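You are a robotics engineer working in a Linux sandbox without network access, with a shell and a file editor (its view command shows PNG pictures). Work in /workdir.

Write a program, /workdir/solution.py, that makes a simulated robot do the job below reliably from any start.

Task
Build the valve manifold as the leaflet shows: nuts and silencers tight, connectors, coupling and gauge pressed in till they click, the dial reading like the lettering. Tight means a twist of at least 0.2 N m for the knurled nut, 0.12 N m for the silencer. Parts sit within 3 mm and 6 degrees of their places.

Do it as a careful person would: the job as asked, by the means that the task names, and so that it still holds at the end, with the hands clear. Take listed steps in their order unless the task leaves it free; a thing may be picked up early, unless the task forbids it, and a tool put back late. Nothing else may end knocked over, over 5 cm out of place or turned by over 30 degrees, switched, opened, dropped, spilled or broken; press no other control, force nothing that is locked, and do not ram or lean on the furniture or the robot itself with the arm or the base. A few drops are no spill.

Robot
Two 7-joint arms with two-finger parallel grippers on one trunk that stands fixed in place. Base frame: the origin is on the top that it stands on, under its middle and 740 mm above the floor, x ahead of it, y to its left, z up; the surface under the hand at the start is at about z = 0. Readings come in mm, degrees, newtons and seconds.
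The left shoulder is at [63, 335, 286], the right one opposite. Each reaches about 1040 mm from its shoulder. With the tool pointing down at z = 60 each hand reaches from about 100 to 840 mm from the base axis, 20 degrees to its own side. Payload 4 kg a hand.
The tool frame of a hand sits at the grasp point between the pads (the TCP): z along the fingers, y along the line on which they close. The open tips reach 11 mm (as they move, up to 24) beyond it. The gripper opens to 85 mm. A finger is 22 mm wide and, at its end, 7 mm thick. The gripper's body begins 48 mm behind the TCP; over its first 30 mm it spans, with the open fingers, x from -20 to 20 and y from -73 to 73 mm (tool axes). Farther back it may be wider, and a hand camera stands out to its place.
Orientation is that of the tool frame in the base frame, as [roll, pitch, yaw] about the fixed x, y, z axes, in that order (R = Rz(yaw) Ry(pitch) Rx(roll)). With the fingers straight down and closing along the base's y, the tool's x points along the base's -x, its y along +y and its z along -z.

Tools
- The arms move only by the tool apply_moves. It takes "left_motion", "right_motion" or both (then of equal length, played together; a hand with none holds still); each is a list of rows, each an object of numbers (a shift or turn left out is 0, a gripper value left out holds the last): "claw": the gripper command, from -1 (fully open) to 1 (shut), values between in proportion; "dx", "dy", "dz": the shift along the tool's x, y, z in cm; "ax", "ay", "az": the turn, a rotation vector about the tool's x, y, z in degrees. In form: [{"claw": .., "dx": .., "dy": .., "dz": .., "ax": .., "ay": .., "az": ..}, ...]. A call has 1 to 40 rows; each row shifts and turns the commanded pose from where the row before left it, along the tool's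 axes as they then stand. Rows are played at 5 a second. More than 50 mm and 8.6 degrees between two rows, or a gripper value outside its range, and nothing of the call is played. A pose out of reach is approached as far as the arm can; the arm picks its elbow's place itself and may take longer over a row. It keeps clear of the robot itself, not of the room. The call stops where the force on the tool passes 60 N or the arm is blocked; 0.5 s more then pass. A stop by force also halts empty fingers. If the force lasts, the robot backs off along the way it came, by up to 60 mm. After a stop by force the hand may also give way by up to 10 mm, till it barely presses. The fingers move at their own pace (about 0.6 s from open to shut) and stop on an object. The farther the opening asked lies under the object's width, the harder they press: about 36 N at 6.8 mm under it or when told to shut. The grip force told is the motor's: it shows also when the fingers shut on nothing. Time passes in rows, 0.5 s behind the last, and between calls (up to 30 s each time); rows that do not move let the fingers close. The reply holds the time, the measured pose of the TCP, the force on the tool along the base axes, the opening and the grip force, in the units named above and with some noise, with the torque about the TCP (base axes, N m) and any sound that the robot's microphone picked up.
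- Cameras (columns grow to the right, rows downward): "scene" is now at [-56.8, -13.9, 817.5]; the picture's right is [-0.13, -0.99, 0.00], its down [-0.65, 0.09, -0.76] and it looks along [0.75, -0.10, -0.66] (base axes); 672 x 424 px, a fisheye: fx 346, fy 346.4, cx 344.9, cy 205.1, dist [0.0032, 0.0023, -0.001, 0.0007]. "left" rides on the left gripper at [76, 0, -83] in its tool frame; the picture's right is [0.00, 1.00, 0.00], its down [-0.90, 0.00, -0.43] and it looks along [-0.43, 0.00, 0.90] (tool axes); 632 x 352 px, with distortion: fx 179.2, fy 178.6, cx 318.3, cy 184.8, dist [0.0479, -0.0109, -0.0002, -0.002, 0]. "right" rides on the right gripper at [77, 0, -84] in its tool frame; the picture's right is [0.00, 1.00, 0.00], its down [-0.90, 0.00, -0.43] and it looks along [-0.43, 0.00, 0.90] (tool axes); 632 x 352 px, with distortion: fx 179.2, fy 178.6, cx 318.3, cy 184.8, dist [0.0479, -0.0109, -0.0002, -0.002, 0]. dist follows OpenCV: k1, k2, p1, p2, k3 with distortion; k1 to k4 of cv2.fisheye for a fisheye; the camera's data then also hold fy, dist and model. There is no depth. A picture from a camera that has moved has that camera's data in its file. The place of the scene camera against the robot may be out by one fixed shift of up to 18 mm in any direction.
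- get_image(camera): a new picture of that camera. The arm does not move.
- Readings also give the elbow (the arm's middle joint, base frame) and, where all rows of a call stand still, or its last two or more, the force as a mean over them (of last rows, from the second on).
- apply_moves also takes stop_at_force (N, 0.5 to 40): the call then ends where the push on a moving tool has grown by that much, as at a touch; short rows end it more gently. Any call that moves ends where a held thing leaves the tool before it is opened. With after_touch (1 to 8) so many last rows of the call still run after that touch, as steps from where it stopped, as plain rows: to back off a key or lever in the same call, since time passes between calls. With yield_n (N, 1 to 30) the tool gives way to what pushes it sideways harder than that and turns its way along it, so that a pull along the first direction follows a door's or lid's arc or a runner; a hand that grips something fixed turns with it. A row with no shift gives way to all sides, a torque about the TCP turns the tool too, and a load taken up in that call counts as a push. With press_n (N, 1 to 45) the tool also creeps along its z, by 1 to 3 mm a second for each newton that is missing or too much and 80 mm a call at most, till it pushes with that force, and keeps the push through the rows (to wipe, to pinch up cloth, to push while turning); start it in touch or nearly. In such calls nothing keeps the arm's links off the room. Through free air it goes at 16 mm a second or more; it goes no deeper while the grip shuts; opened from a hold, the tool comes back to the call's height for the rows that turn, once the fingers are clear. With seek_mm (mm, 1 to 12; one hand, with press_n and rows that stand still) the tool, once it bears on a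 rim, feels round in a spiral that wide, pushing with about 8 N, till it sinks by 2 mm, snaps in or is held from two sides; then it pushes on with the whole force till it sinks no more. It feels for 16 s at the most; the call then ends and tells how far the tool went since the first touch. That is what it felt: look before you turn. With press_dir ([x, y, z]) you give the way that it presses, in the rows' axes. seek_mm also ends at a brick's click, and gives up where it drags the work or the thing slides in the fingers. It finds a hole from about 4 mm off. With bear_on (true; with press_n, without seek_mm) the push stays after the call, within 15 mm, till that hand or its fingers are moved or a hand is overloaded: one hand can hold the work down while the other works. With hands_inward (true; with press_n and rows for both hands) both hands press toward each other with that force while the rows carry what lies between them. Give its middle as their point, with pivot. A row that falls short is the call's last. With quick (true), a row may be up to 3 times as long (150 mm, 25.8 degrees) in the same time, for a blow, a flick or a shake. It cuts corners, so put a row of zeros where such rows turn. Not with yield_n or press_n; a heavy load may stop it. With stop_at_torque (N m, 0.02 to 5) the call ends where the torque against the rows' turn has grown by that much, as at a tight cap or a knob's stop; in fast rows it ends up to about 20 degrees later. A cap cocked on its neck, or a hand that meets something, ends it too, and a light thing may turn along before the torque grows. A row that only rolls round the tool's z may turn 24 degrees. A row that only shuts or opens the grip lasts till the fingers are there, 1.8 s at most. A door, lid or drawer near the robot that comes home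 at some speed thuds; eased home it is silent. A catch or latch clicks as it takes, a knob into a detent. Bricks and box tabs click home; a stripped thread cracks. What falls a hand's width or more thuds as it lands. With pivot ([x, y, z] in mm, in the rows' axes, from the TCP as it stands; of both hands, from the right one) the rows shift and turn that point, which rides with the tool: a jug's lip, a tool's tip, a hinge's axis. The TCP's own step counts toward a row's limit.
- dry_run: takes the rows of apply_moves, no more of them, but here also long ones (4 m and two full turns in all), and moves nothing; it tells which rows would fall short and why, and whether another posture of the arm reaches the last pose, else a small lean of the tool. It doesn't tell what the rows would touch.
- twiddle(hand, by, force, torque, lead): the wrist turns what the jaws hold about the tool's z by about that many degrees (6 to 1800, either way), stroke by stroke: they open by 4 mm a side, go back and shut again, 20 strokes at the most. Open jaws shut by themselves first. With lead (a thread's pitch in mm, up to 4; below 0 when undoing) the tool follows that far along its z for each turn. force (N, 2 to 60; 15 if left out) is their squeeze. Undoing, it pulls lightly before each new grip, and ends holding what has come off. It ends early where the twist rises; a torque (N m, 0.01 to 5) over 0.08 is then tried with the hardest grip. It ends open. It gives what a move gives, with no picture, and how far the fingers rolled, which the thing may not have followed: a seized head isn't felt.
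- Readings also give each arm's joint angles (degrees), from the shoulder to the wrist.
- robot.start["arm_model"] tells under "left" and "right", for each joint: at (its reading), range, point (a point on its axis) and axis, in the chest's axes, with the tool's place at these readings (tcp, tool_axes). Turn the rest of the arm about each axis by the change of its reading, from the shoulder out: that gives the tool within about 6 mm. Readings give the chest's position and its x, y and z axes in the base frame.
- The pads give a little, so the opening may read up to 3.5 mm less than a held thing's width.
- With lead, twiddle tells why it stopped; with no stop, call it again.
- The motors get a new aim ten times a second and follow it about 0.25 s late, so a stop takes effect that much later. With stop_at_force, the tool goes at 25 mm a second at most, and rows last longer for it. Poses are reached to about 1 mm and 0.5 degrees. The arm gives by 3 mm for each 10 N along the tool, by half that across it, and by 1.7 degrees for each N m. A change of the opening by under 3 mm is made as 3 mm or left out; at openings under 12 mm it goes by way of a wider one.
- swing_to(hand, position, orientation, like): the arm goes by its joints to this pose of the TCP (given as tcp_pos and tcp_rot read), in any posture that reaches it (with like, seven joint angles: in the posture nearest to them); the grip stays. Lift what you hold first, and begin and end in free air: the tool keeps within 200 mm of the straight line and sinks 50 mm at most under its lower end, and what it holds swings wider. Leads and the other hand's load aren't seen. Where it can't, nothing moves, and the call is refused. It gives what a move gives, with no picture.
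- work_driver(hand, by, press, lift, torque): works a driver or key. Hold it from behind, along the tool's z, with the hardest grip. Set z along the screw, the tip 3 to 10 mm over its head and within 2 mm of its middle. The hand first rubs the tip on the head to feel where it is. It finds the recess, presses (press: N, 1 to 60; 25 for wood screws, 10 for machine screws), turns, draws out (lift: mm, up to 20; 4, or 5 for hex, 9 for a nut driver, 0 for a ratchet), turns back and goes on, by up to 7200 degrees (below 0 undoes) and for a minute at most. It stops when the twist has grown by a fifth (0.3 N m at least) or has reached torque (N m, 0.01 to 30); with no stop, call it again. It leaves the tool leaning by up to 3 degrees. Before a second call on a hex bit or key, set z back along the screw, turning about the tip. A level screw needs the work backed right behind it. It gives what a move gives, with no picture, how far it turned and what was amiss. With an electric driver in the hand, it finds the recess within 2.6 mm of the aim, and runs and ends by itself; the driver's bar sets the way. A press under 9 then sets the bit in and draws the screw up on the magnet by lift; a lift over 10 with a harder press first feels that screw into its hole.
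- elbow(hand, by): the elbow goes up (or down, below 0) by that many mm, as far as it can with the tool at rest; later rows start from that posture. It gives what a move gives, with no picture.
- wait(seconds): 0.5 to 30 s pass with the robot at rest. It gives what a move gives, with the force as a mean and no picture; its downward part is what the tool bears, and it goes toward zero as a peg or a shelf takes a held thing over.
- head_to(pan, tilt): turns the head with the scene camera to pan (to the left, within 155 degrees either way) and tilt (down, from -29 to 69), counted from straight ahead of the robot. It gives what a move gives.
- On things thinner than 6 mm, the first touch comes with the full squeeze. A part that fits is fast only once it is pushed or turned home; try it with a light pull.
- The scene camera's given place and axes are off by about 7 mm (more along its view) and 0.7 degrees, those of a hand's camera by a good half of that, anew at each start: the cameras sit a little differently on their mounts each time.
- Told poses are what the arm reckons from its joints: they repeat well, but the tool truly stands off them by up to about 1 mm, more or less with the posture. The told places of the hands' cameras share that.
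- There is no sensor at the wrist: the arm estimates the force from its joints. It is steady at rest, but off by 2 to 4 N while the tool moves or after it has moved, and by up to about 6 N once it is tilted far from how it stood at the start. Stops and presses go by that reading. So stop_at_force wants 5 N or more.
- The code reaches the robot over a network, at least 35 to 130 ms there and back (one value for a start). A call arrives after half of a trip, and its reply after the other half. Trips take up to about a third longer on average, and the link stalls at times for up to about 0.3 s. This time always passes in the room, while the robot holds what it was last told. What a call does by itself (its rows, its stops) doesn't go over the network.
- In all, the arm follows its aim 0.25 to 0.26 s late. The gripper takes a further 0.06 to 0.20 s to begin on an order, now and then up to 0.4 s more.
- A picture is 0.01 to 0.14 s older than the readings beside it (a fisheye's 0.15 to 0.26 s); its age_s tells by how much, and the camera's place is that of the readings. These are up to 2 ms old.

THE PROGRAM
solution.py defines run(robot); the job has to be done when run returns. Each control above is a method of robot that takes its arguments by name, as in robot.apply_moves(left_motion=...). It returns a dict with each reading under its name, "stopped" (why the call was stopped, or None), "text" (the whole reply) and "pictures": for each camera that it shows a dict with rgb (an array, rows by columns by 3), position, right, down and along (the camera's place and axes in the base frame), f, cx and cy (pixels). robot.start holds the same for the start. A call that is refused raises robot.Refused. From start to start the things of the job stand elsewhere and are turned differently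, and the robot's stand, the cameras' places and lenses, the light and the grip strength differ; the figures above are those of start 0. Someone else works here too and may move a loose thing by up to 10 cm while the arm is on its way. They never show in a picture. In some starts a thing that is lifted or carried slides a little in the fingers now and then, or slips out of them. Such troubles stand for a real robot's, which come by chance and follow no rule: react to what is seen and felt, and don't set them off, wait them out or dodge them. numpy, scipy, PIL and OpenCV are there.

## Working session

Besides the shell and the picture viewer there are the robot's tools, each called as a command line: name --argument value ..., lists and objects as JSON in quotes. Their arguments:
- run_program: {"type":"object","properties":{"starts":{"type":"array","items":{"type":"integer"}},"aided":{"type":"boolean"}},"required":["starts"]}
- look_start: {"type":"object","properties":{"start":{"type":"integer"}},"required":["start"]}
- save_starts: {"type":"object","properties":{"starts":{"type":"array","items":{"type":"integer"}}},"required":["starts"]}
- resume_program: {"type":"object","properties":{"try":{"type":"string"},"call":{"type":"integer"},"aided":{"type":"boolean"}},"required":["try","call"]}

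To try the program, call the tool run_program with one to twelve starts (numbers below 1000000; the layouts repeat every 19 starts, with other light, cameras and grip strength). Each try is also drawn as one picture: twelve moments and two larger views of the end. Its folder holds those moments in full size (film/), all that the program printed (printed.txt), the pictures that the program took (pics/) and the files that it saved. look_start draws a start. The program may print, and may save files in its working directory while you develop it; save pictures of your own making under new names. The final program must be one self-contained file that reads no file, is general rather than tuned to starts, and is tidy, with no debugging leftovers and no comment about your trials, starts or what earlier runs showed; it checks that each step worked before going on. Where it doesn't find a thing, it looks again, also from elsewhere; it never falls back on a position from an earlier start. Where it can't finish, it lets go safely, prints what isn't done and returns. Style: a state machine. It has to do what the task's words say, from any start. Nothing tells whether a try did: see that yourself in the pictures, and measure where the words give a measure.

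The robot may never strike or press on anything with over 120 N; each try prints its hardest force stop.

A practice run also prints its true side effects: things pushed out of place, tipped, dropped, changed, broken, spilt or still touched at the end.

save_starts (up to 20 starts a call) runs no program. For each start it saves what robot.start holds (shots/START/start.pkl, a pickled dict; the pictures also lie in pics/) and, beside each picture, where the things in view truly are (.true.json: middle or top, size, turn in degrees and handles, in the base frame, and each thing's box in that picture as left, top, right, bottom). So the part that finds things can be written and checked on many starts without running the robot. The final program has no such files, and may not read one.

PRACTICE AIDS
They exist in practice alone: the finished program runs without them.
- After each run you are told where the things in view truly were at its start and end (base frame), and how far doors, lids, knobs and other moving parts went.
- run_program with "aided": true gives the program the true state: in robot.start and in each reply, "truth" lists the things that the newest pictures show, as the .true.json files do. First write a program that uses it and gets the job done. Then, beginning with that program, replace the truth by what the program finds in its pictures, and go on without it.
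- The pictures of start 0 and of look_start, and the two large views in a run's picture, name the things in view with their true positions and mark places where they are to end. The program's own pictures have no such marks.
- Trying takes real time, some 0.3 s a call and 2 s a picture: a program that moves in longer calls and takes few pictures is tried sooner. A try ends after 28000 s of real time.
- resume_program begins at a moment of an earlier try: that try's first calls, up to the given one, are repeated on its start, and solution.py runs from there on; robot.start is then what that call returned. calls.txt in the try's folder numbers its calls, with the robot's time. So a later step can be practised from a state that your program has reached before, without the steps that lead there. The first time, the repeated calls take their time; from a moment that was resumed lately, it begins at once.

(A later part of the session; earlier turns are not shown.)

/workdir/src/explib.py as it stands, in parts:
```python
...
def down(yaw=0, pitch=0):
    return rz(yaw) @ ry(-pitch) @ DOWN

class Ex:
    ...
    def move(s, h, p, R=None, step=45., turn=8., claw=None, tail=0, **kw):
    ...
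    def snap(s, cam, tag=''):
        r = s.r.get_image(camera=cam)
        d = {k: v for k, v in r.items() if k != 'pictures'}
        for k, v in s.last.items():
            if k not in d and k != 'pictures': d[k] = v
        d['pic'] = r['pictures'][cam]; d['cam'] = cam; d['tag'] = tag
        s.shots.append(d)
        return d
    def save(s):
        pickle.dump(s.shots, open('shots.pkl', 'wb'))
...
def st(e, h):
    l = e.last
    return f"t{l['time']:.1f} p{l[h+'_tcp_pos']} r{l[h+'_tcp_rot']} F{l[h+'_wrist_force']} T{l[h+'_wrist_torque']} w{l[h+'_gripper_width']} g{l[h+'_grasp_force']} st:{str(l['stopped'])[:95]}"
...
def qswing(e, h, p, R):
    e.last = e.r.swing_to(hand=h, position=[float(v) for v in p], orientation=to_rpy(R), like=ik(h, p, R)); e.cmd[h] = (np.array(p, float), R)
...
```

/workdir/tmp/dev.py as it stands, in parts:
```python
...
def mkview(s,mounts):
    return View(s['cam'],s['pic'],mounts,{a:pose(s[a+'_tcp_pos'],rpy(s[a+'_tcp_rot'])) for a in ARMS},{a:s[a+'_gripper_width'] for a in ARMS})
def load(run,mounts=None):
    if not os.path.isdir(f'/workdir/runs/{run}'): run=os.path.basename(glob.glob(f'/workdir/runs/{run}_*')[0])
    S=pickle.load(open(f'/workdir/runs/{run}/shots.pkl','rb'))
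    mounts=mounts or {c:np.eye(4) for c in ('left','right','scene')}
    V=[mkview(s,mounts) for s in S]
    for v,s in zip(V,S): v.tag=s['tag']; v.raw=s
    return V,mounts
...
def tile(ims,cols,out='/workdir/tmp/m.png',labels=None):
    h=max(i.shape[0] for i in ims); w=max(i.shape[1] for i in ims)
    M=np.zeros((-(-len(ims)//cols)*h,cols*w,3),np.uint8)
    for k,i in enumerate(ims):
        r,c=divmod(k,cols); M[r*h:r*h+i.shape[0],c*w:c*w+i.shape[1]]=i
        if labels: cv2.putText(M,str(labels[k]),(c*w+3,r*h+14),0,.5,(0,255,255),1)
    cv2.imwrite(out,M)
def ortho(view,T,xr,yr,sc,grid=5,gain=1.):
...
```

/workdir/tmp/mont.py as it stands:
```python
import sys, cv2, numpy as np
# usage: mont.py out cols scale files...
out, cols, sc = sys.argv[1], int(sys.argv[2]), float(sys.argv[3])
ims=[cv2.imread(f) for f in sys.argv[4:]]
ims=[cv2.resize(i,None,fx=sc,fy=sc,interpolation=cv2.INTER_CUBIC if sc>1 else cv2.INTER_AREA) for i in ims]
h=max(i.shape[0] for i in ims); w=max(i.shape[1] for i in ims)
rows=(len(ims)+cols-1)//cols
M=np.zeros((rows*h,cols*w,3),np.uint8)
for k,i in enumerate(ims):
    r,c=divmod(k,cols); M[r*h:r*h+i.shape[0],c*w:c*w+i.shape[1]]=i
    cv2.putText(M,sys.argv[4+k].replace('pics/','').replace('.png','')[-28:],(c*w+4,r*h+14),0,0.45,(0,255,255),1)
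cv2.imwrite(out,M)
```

View /workdir/tmp/m.png

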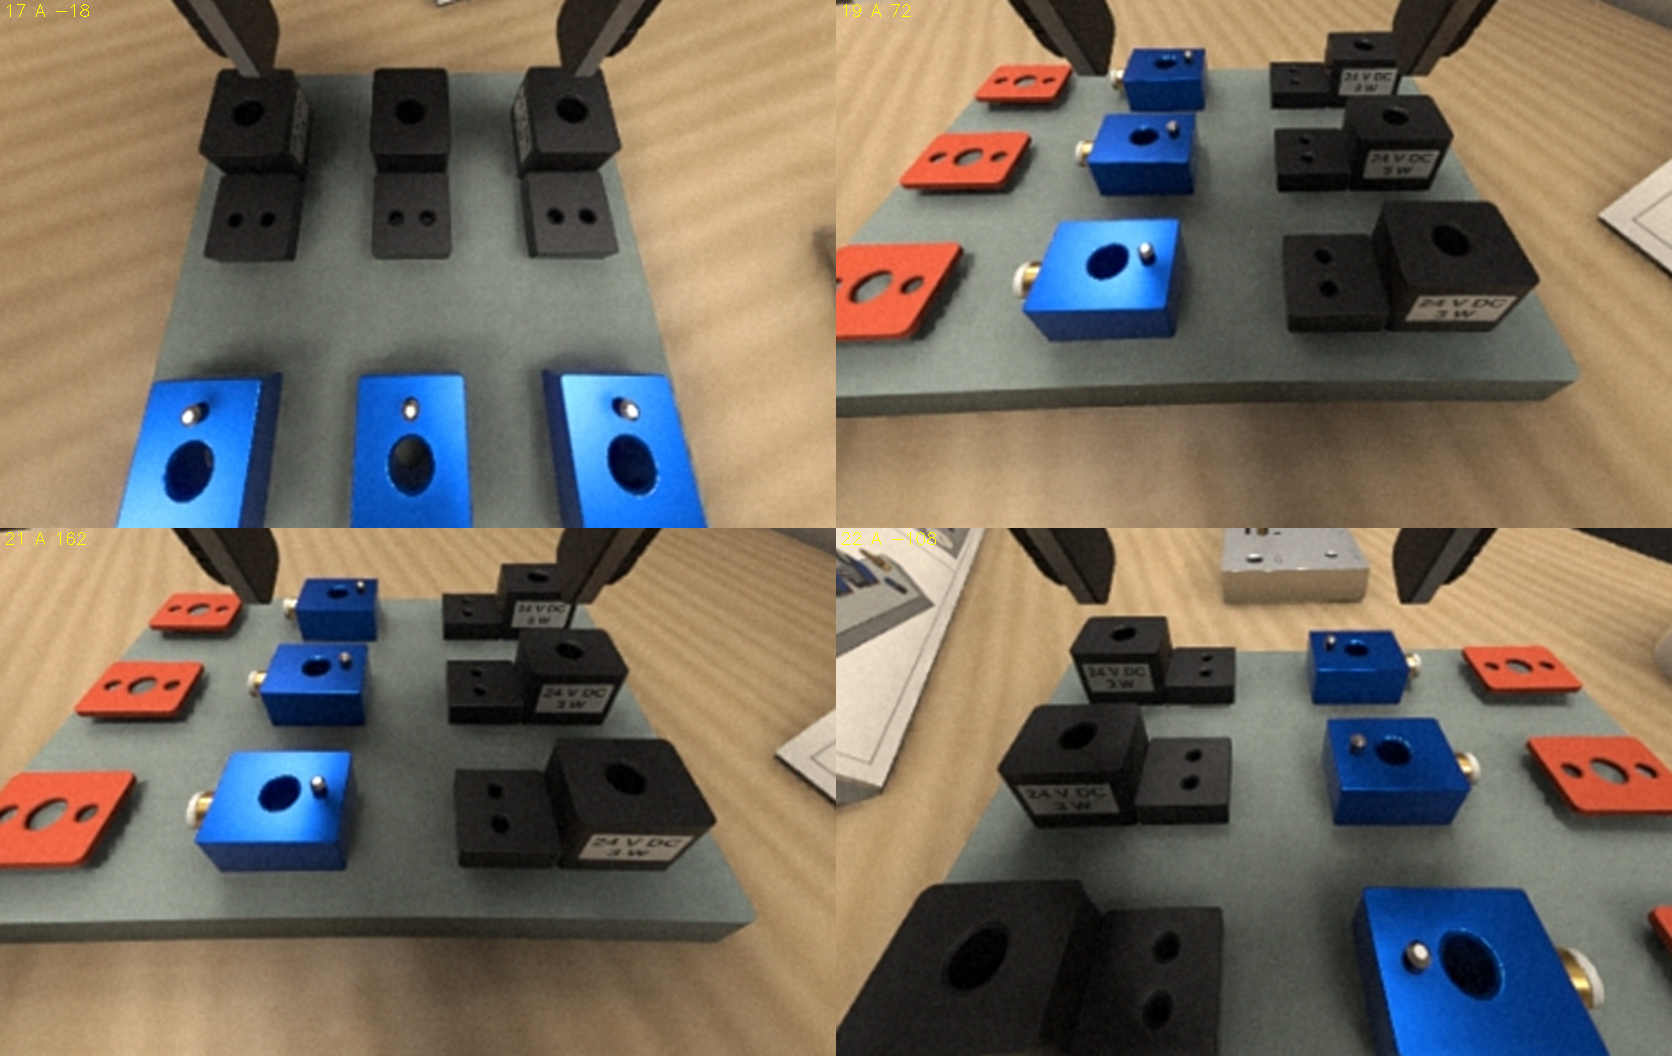

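View /workdir/tmp/m2.png

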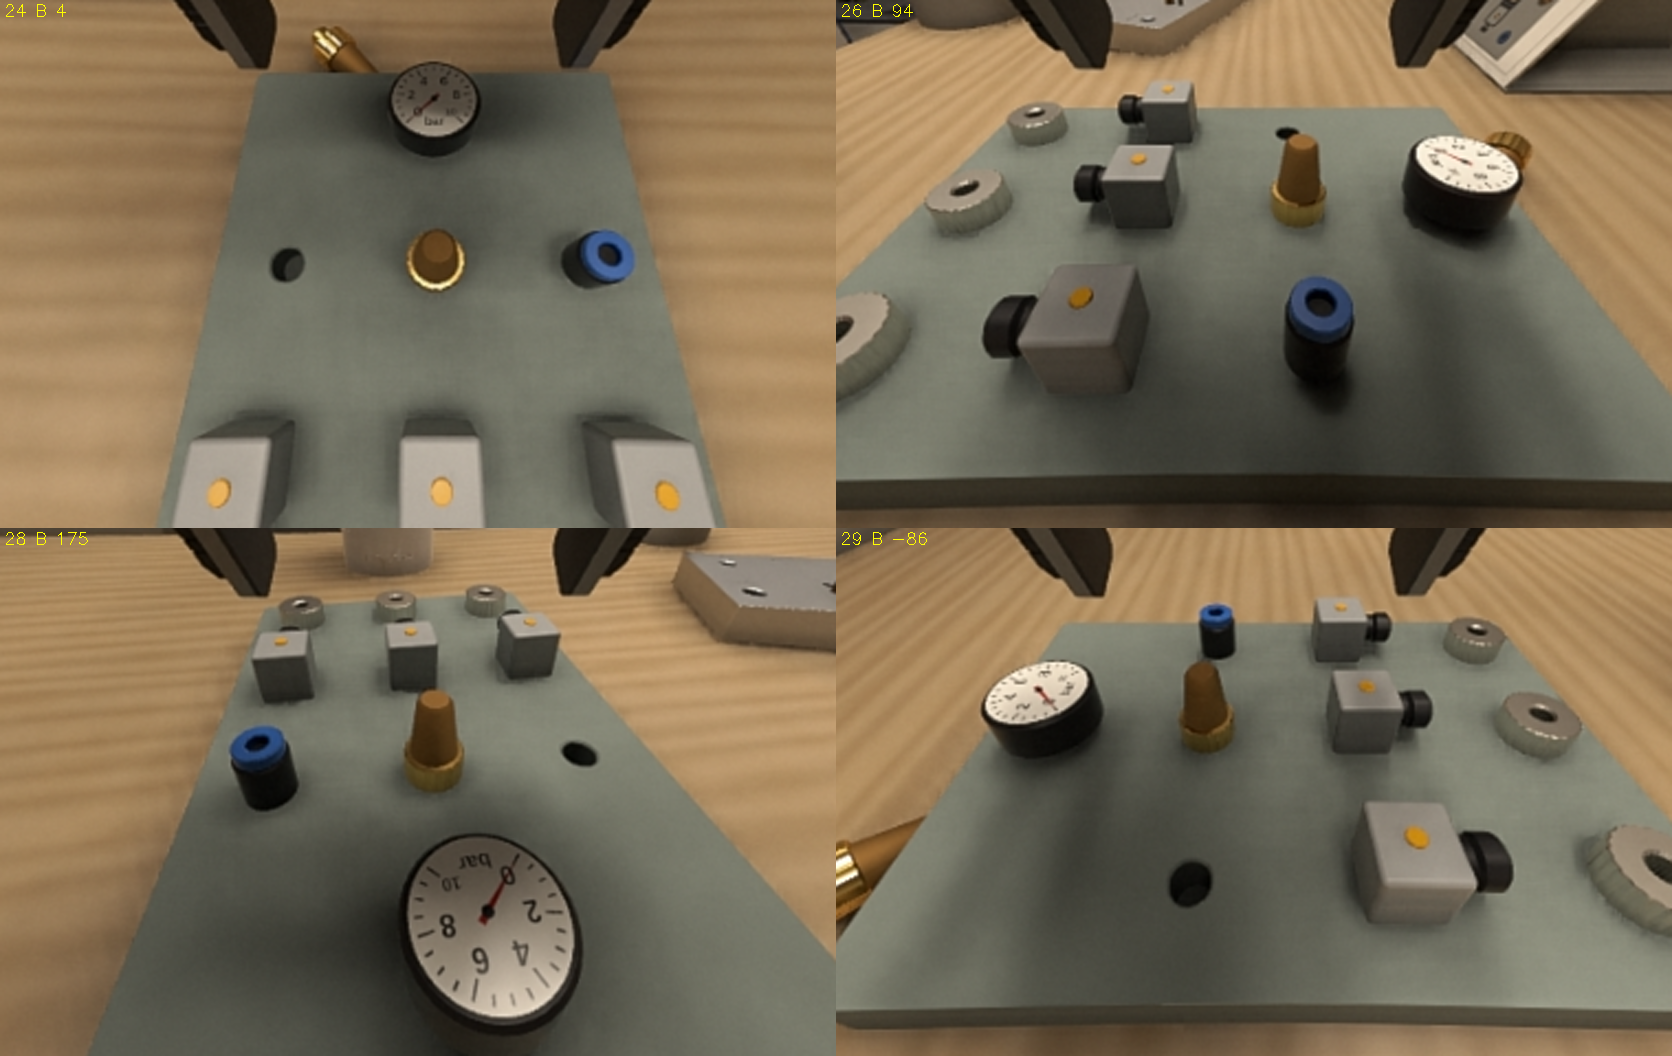

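```bash
cd /workdir; python tmp/mont.py tmp/m.png 3 0.9 shots/4/pics/000_scene.png shots/4/pics/000_left.png shots/4/pics/000_right.png shots/15/pics/000_scene.png shots/15/pics/000_left.png shots/15/pics/000_right.png shots/7/pics/000_scene.png shots/7/pics/000_left.png shots/7/pics/000_right.png; python - <<'EOF'
import pickle
for i in range(19):
    s=pickle.load(open(f'/workdir/shots/{i}/start.pkl','rb'))
    print(i,s['left_tcp_pos'],s['left_tcp_rot'],s['right_tcp_pos'],s['right_tcp_rot'],s['head pan, tilt'],s['chest position'])
print(s.keys())
EOF
```

```text
0 [543.1, -11.9, 300.4] [-179.9, 0.0, -179.8] [450.7, -392.0, 270.1] [180.0, 0.0, 180.0] [-7.7, 41.0] [-0.1, 0.0, 285.9]
1 [534.9, 94.9, 266.6] [-180.0, 0.0, -180.0] [375.8, -264.7, 357.6] [180.0, 0.1, -179.9] [-16.2, 68.8] [-0.1, -0.1, 286.0]
2 [509.3, 365.6, 274.4] [180.0, 0.1, 179.9] [446.8, -105.5, 326.4] [-179.9, -0.1, 179.9] [8.8, 65.4] [0.2, 0.3, 285.8]
3 [460.1, -5.2, 358.2] [-179.9, 0.0, -180.0] [435.9, -613.3, 276.6] [-179.9, 0.0, 179.9] [-31.1, 45.9] [-0.0, -0.1, 285.8]
4 [435.6, 460.5, 268.9] [180.0, 0.0, -180.0] [374.2, 29.2, 333.1] [179.9, -0.1, -180.0] [32.2, 47.6] [0.2, 0.2, 285.7]
5 [453.6, 300.4, 296.1] [180.0, 0.1, -180.0] [458.0, -41.4, 262.9] [180.0, 0.1, -180.0] [-12.4, 68.8] [0.0, 0.1, 285.7]
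6 [447.5, 604.7, 249.9] [-180.0, 0.0, 180.0] [376.3, 1.4, 271.8] [-180.0, 0.0, 179.9] [5.4, 63.5] [-0.0, -0.1, 285.7]
7 [372.1, 270.6, 326.0] [-179.9, 0.1, -180.0] [448.9, -100.6, 289.2] [180.0, 0.1, -180.0] [7.5, 46.4] [0.2, -0.1, 285.8]
8 [412.7, 449.3, 286.2] [180.0, 0.0, 180.0] [373.7, 42.9, 269.4] [-180.0, 0.0, 179.9] [19.8, 45.0] [0.1, 0.1, 285.9]
9 [372.7, -57.4, 227.8] [-179.9, 0.1, 180.0] [172.7, -660.8, 343.5] [-180.0, 0.0, -180.0] [-36.7, 47.1] [-0.0, -0.1, 285.6]
10 [429.6, 646.5, 265.2] [-180.0, 0.0, 180.0] [371.0, 63.7, 302.1] [180.0, 0.0, 179.9] [49.1, 68.8] [0.0, -0.2, 285.6]
11 [430.7, 538.3, 303.6] [180.0, 0.0, -180.0] [372.3, 56.1, 319.9] [179.9, 0.0, -180.0] [25.7, 46.1] [0.0, -0.1, 285.7]
12 [461.7, 479.0, 342.9] [179.9, 0.0, 180.0] [375.9, 19.2, 324.5] [-180.0, 0.0, 179.9] [52.8, 59.2] [-0.0, -0.1, 285.9]
13 [388.7, 492.3, 300.8] [180.0, 0.0, 180.0] [372.3, 54.2, 262.8] [179.9, 0.0, 180.0] [43.8, 42.7] [0.1, -0.0, 285.5]
14 [535.8, -87.9, 247.7] [-180.0, 0.0, 179.7] [470.3, -580.1, 316.1] [179.8, 0.1, 179.7] [-27.9, 68.8] [-0.1, 0.1, 285.7]
15 [446.3, 460.8, 301.7] [179.9, 0.0, 179.8] [376.1, 11.6, 353.8] [180.0, 0.0, 180.0] [-2.5, 45.5] [-0.1, 0.1, 286.1]
16 [464.1, 283.2, 294.7] [180.0, 0.0, -180.0] [442.3, -128.1, 339.0] [180.0, 0.1, 180.0] [-12.0, 52.0] [0.1, 0.1, 285.8]
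17 [485.7, 383.5, 247.9] [-180.0, -0.1, -179.8] [444.2, -118.5, 291.1] [179.9, 0.1, 180.0] [-17.4, 68.7] [0.0, 0.1, 285.9]
18 [359.1, 514.7, 335.2] [-179.9, 0.1, 179.9] [369.1, 68.3, 319.5] [-180.0, 0.0, 180.0] [-8.2, 58.3] [-0.0, -0.0, 285.9]
dict_keys(['stopped', 'text', 'time', 'left_tcp_pos', 'left_tcp_rot', 'left_wrist_force', 'left_wrist_torque', 'left_gripper_width', 'left_grasp_force', 'left_joint angles', 'left_elbow', 'right_tcp_pos', 'right_tcp_rot', 'right_wrist_force', 'right_wrist_torque', 'right_gripper_width', 'right_grasp_force', 'right_joint angles', 'right_elbow', 'chest position', 'chest axes', 'head pan, tilt', 'pictures', 'arm_model'])
```

View /workdir/tmp/m.png

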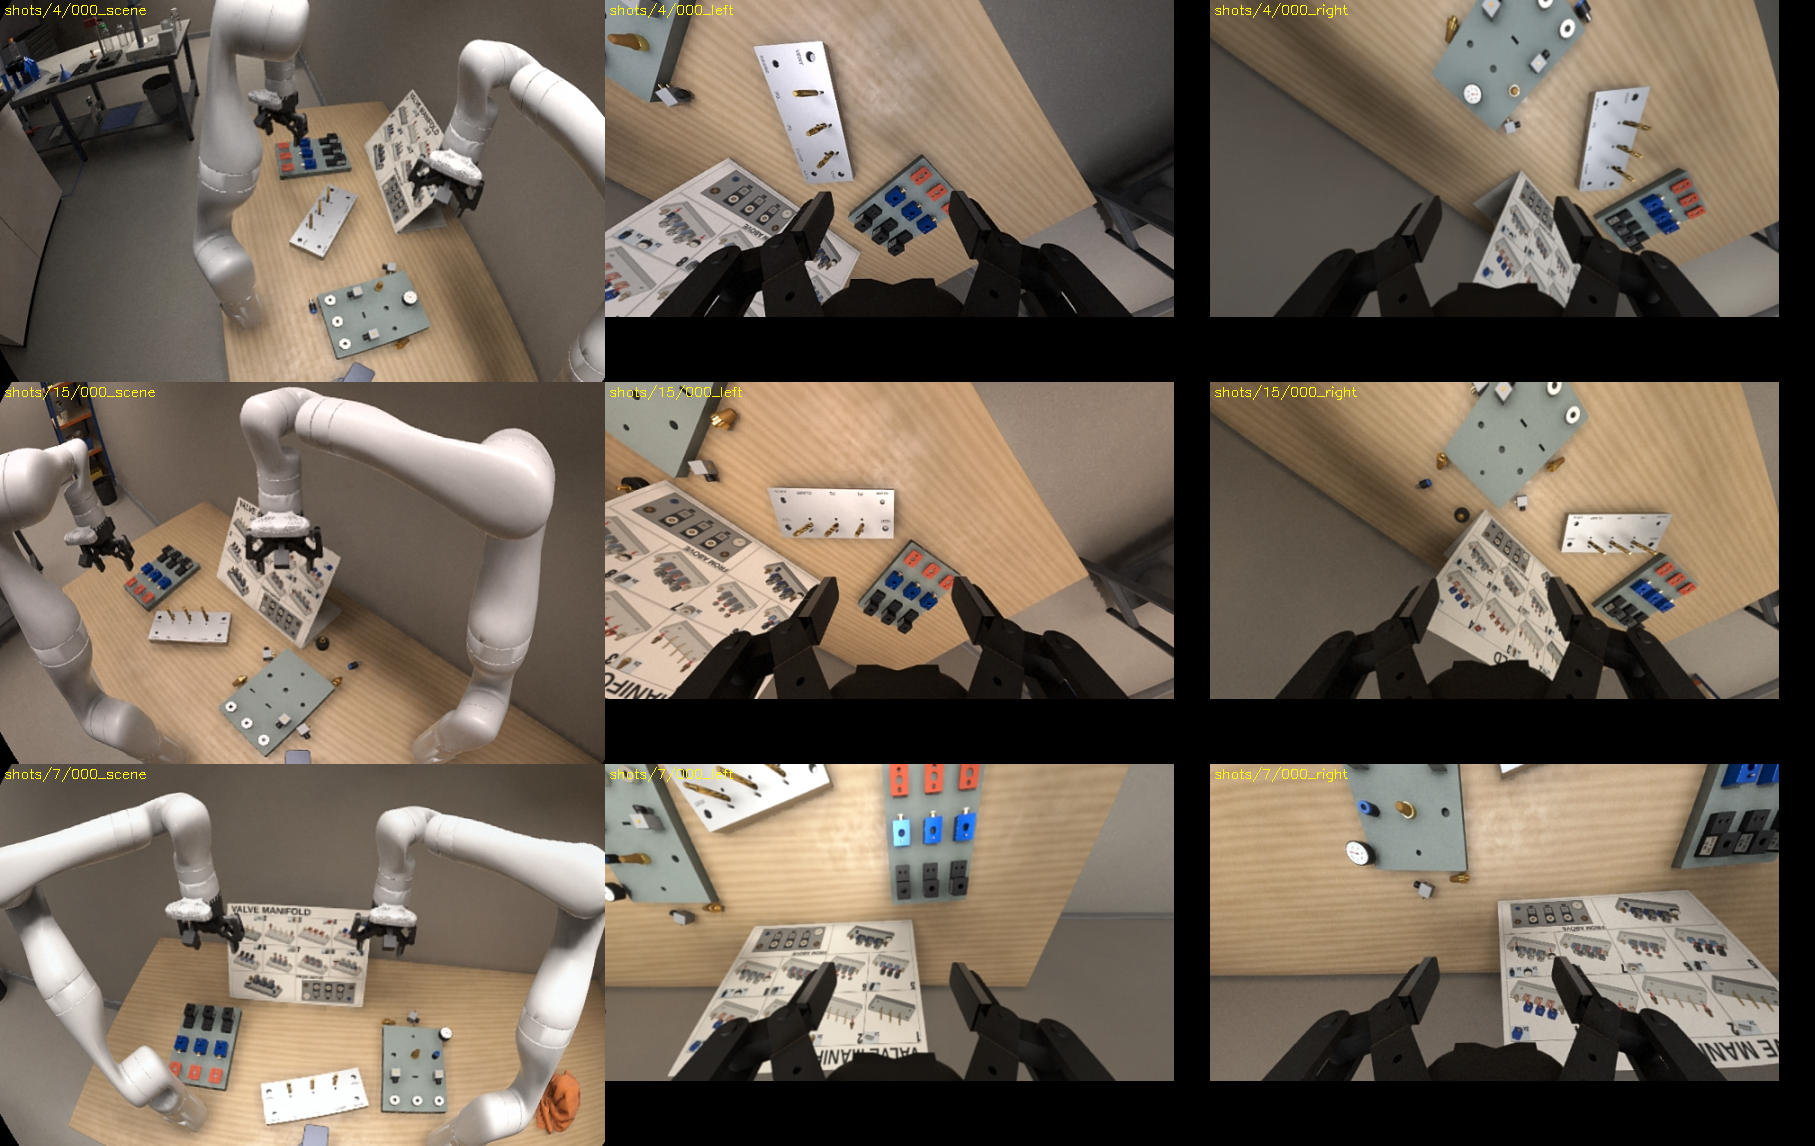

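```bash
cd /workdir; cat > tmp/o2.py <<'EOF'
exec(open('/workdir/tmp/dev.py').read())
def startviews(i):
    s=pickle.load(open(f'/workdir/shots/{i}/start.pkl','rb')); M={c:np.eye(4) for c in ('left','right','scene')}
    return [mkview(dict(s,cam=c,pic=s['pictures'][c]),M) for c in ('scene','left','right')]
ims=[]
for i in (15,18,6,7,3,9):
    v=startviews(i)[0]
    ims.append(ortho(v,np.eye(4),(-200,1100),(-1000,1000),.42,grid=100))
tile(ims,3,labels=(15,18,6,7,3,9))
EOF
python tmp/o2.py
```

```text
(no output)
```

View /workdir/tmp/m.png

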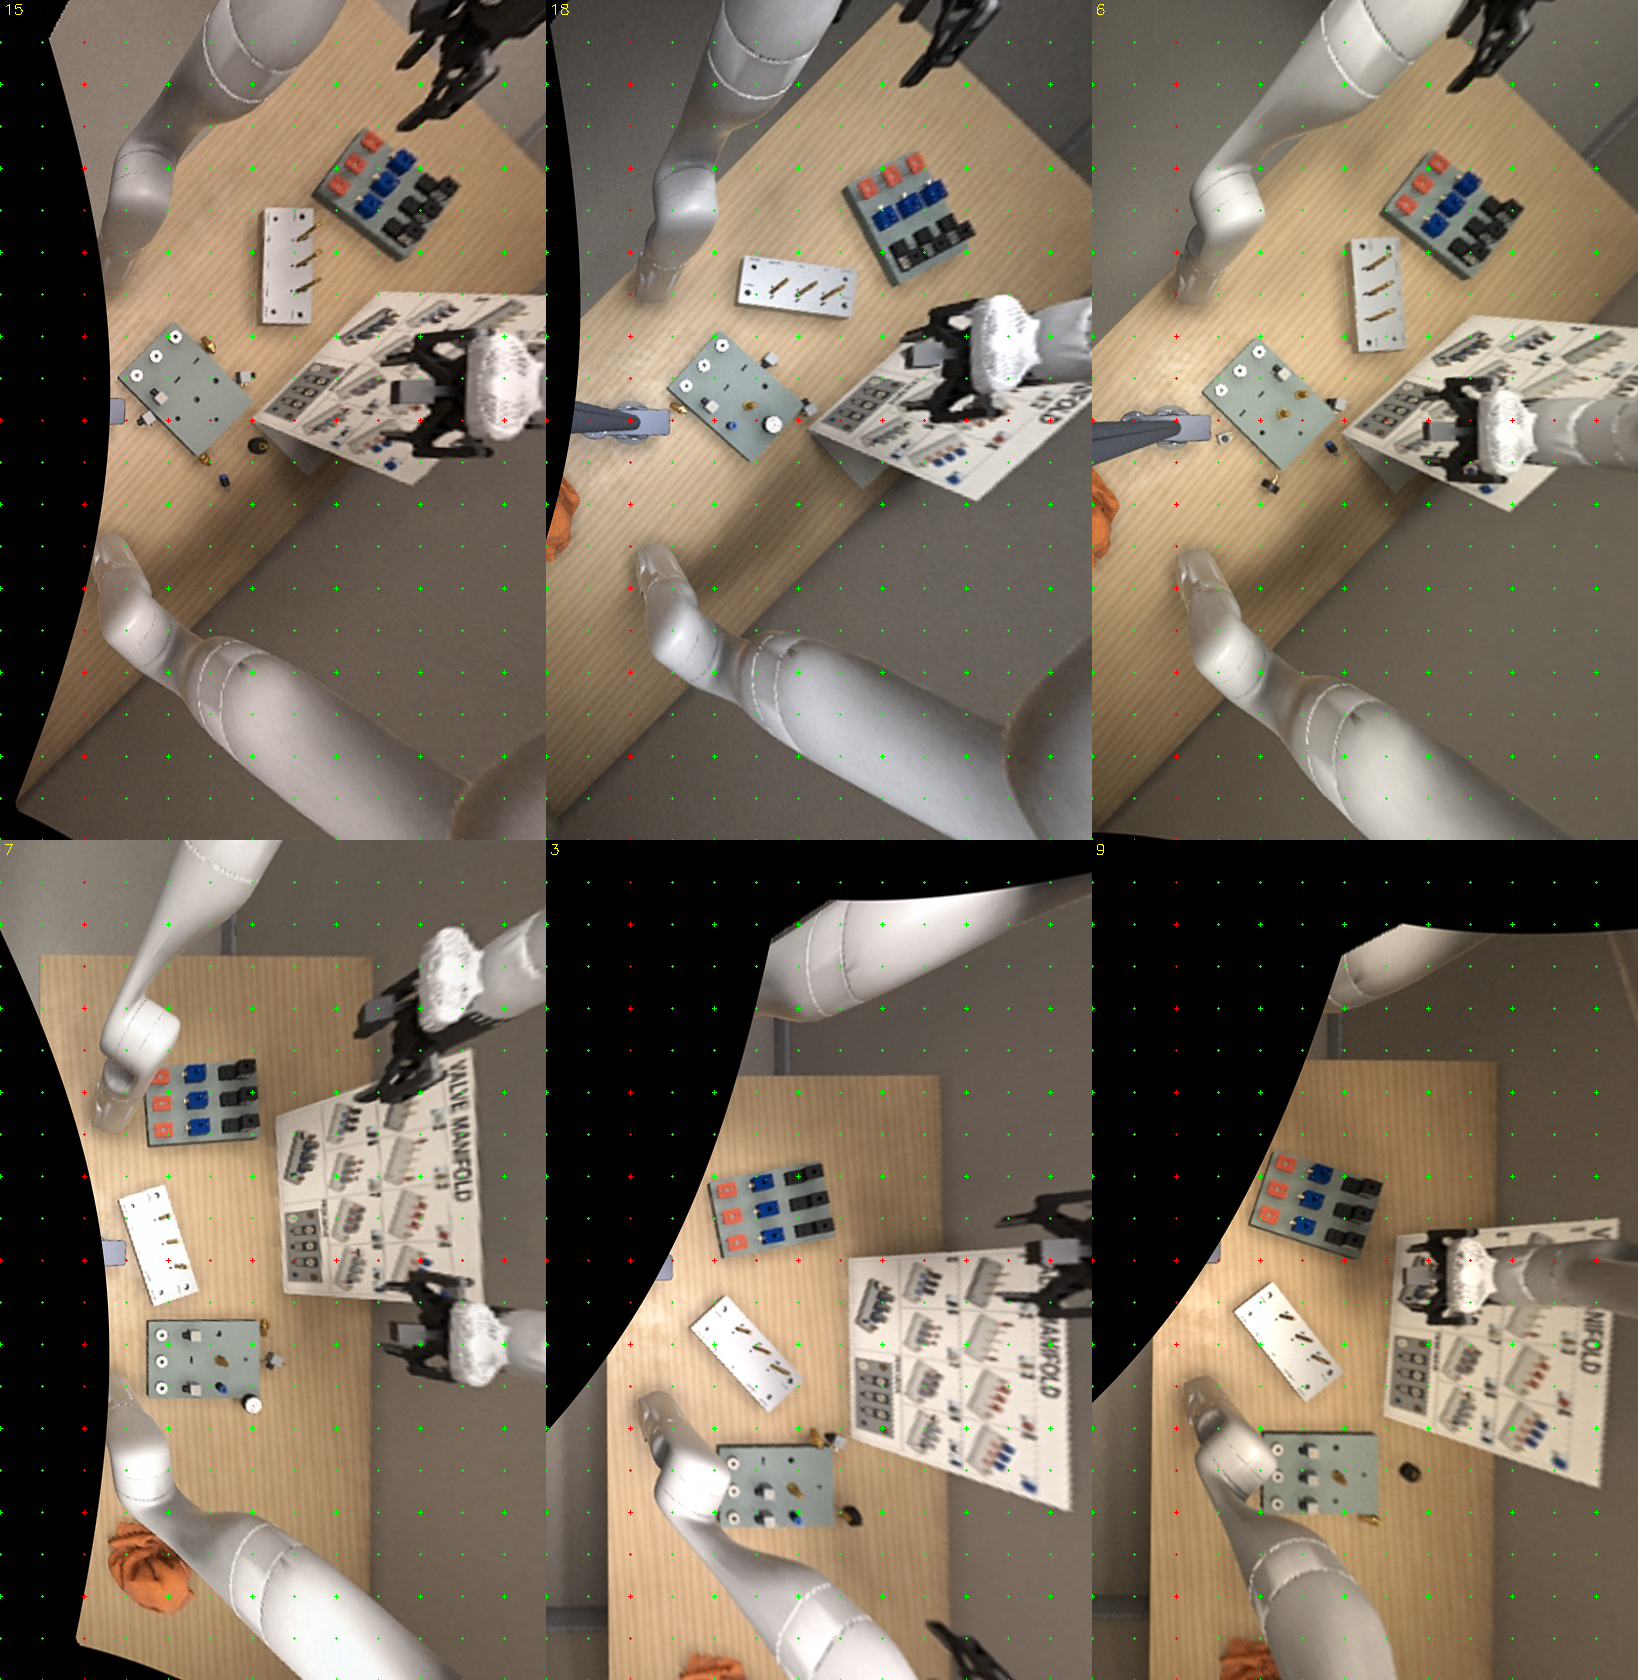

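```bash
cd /workdir; cat > src/e6.py <<'EOF'

def run(robot):
    e = Ex(robot)
    for c in ('scene', 'left', 'right'):
        d = {k: v for k, v in robot.start.items() if k != 'pictures'}; d.update(pic=robot.start['pictures'][c], cam=c, tag='start'); e.shots.append(d)
    for pan, tilt in ((-40, 62), (5, 65), (45, 58)):
        e.last = robot.head_to(pan=pan, tilt=tilt); print(list(e.last['pictures']) if 'pictures' in e.last else None, e.last['time'])
        e.snap('scene', f'scene {pan}')
    for h in ('left', 'right'): e.move(h, e.cmd[h][0] * [1, 1, 0] + [0, 0, 370])
    qswing(e, 'left', [130, 540, 360], down(70)); qswing(e, 'right', [270, -260, 360], down(20 + 160))
    print(st(e, 'left'), st(e, 'right'), e.last['left_joint angles'], e.last['right_joint angles'])
    for pan, tilt in ((45, 58), (5, 65), (-40, 62)):
        e.last = robot.head_to(pan=pan, tilt=tilt)
        e.snap('scene', f'parked {pan}')
    e.save()
EOF
cat src/explib.py src/e6.py > solution.py
```

```text
(no output)
```

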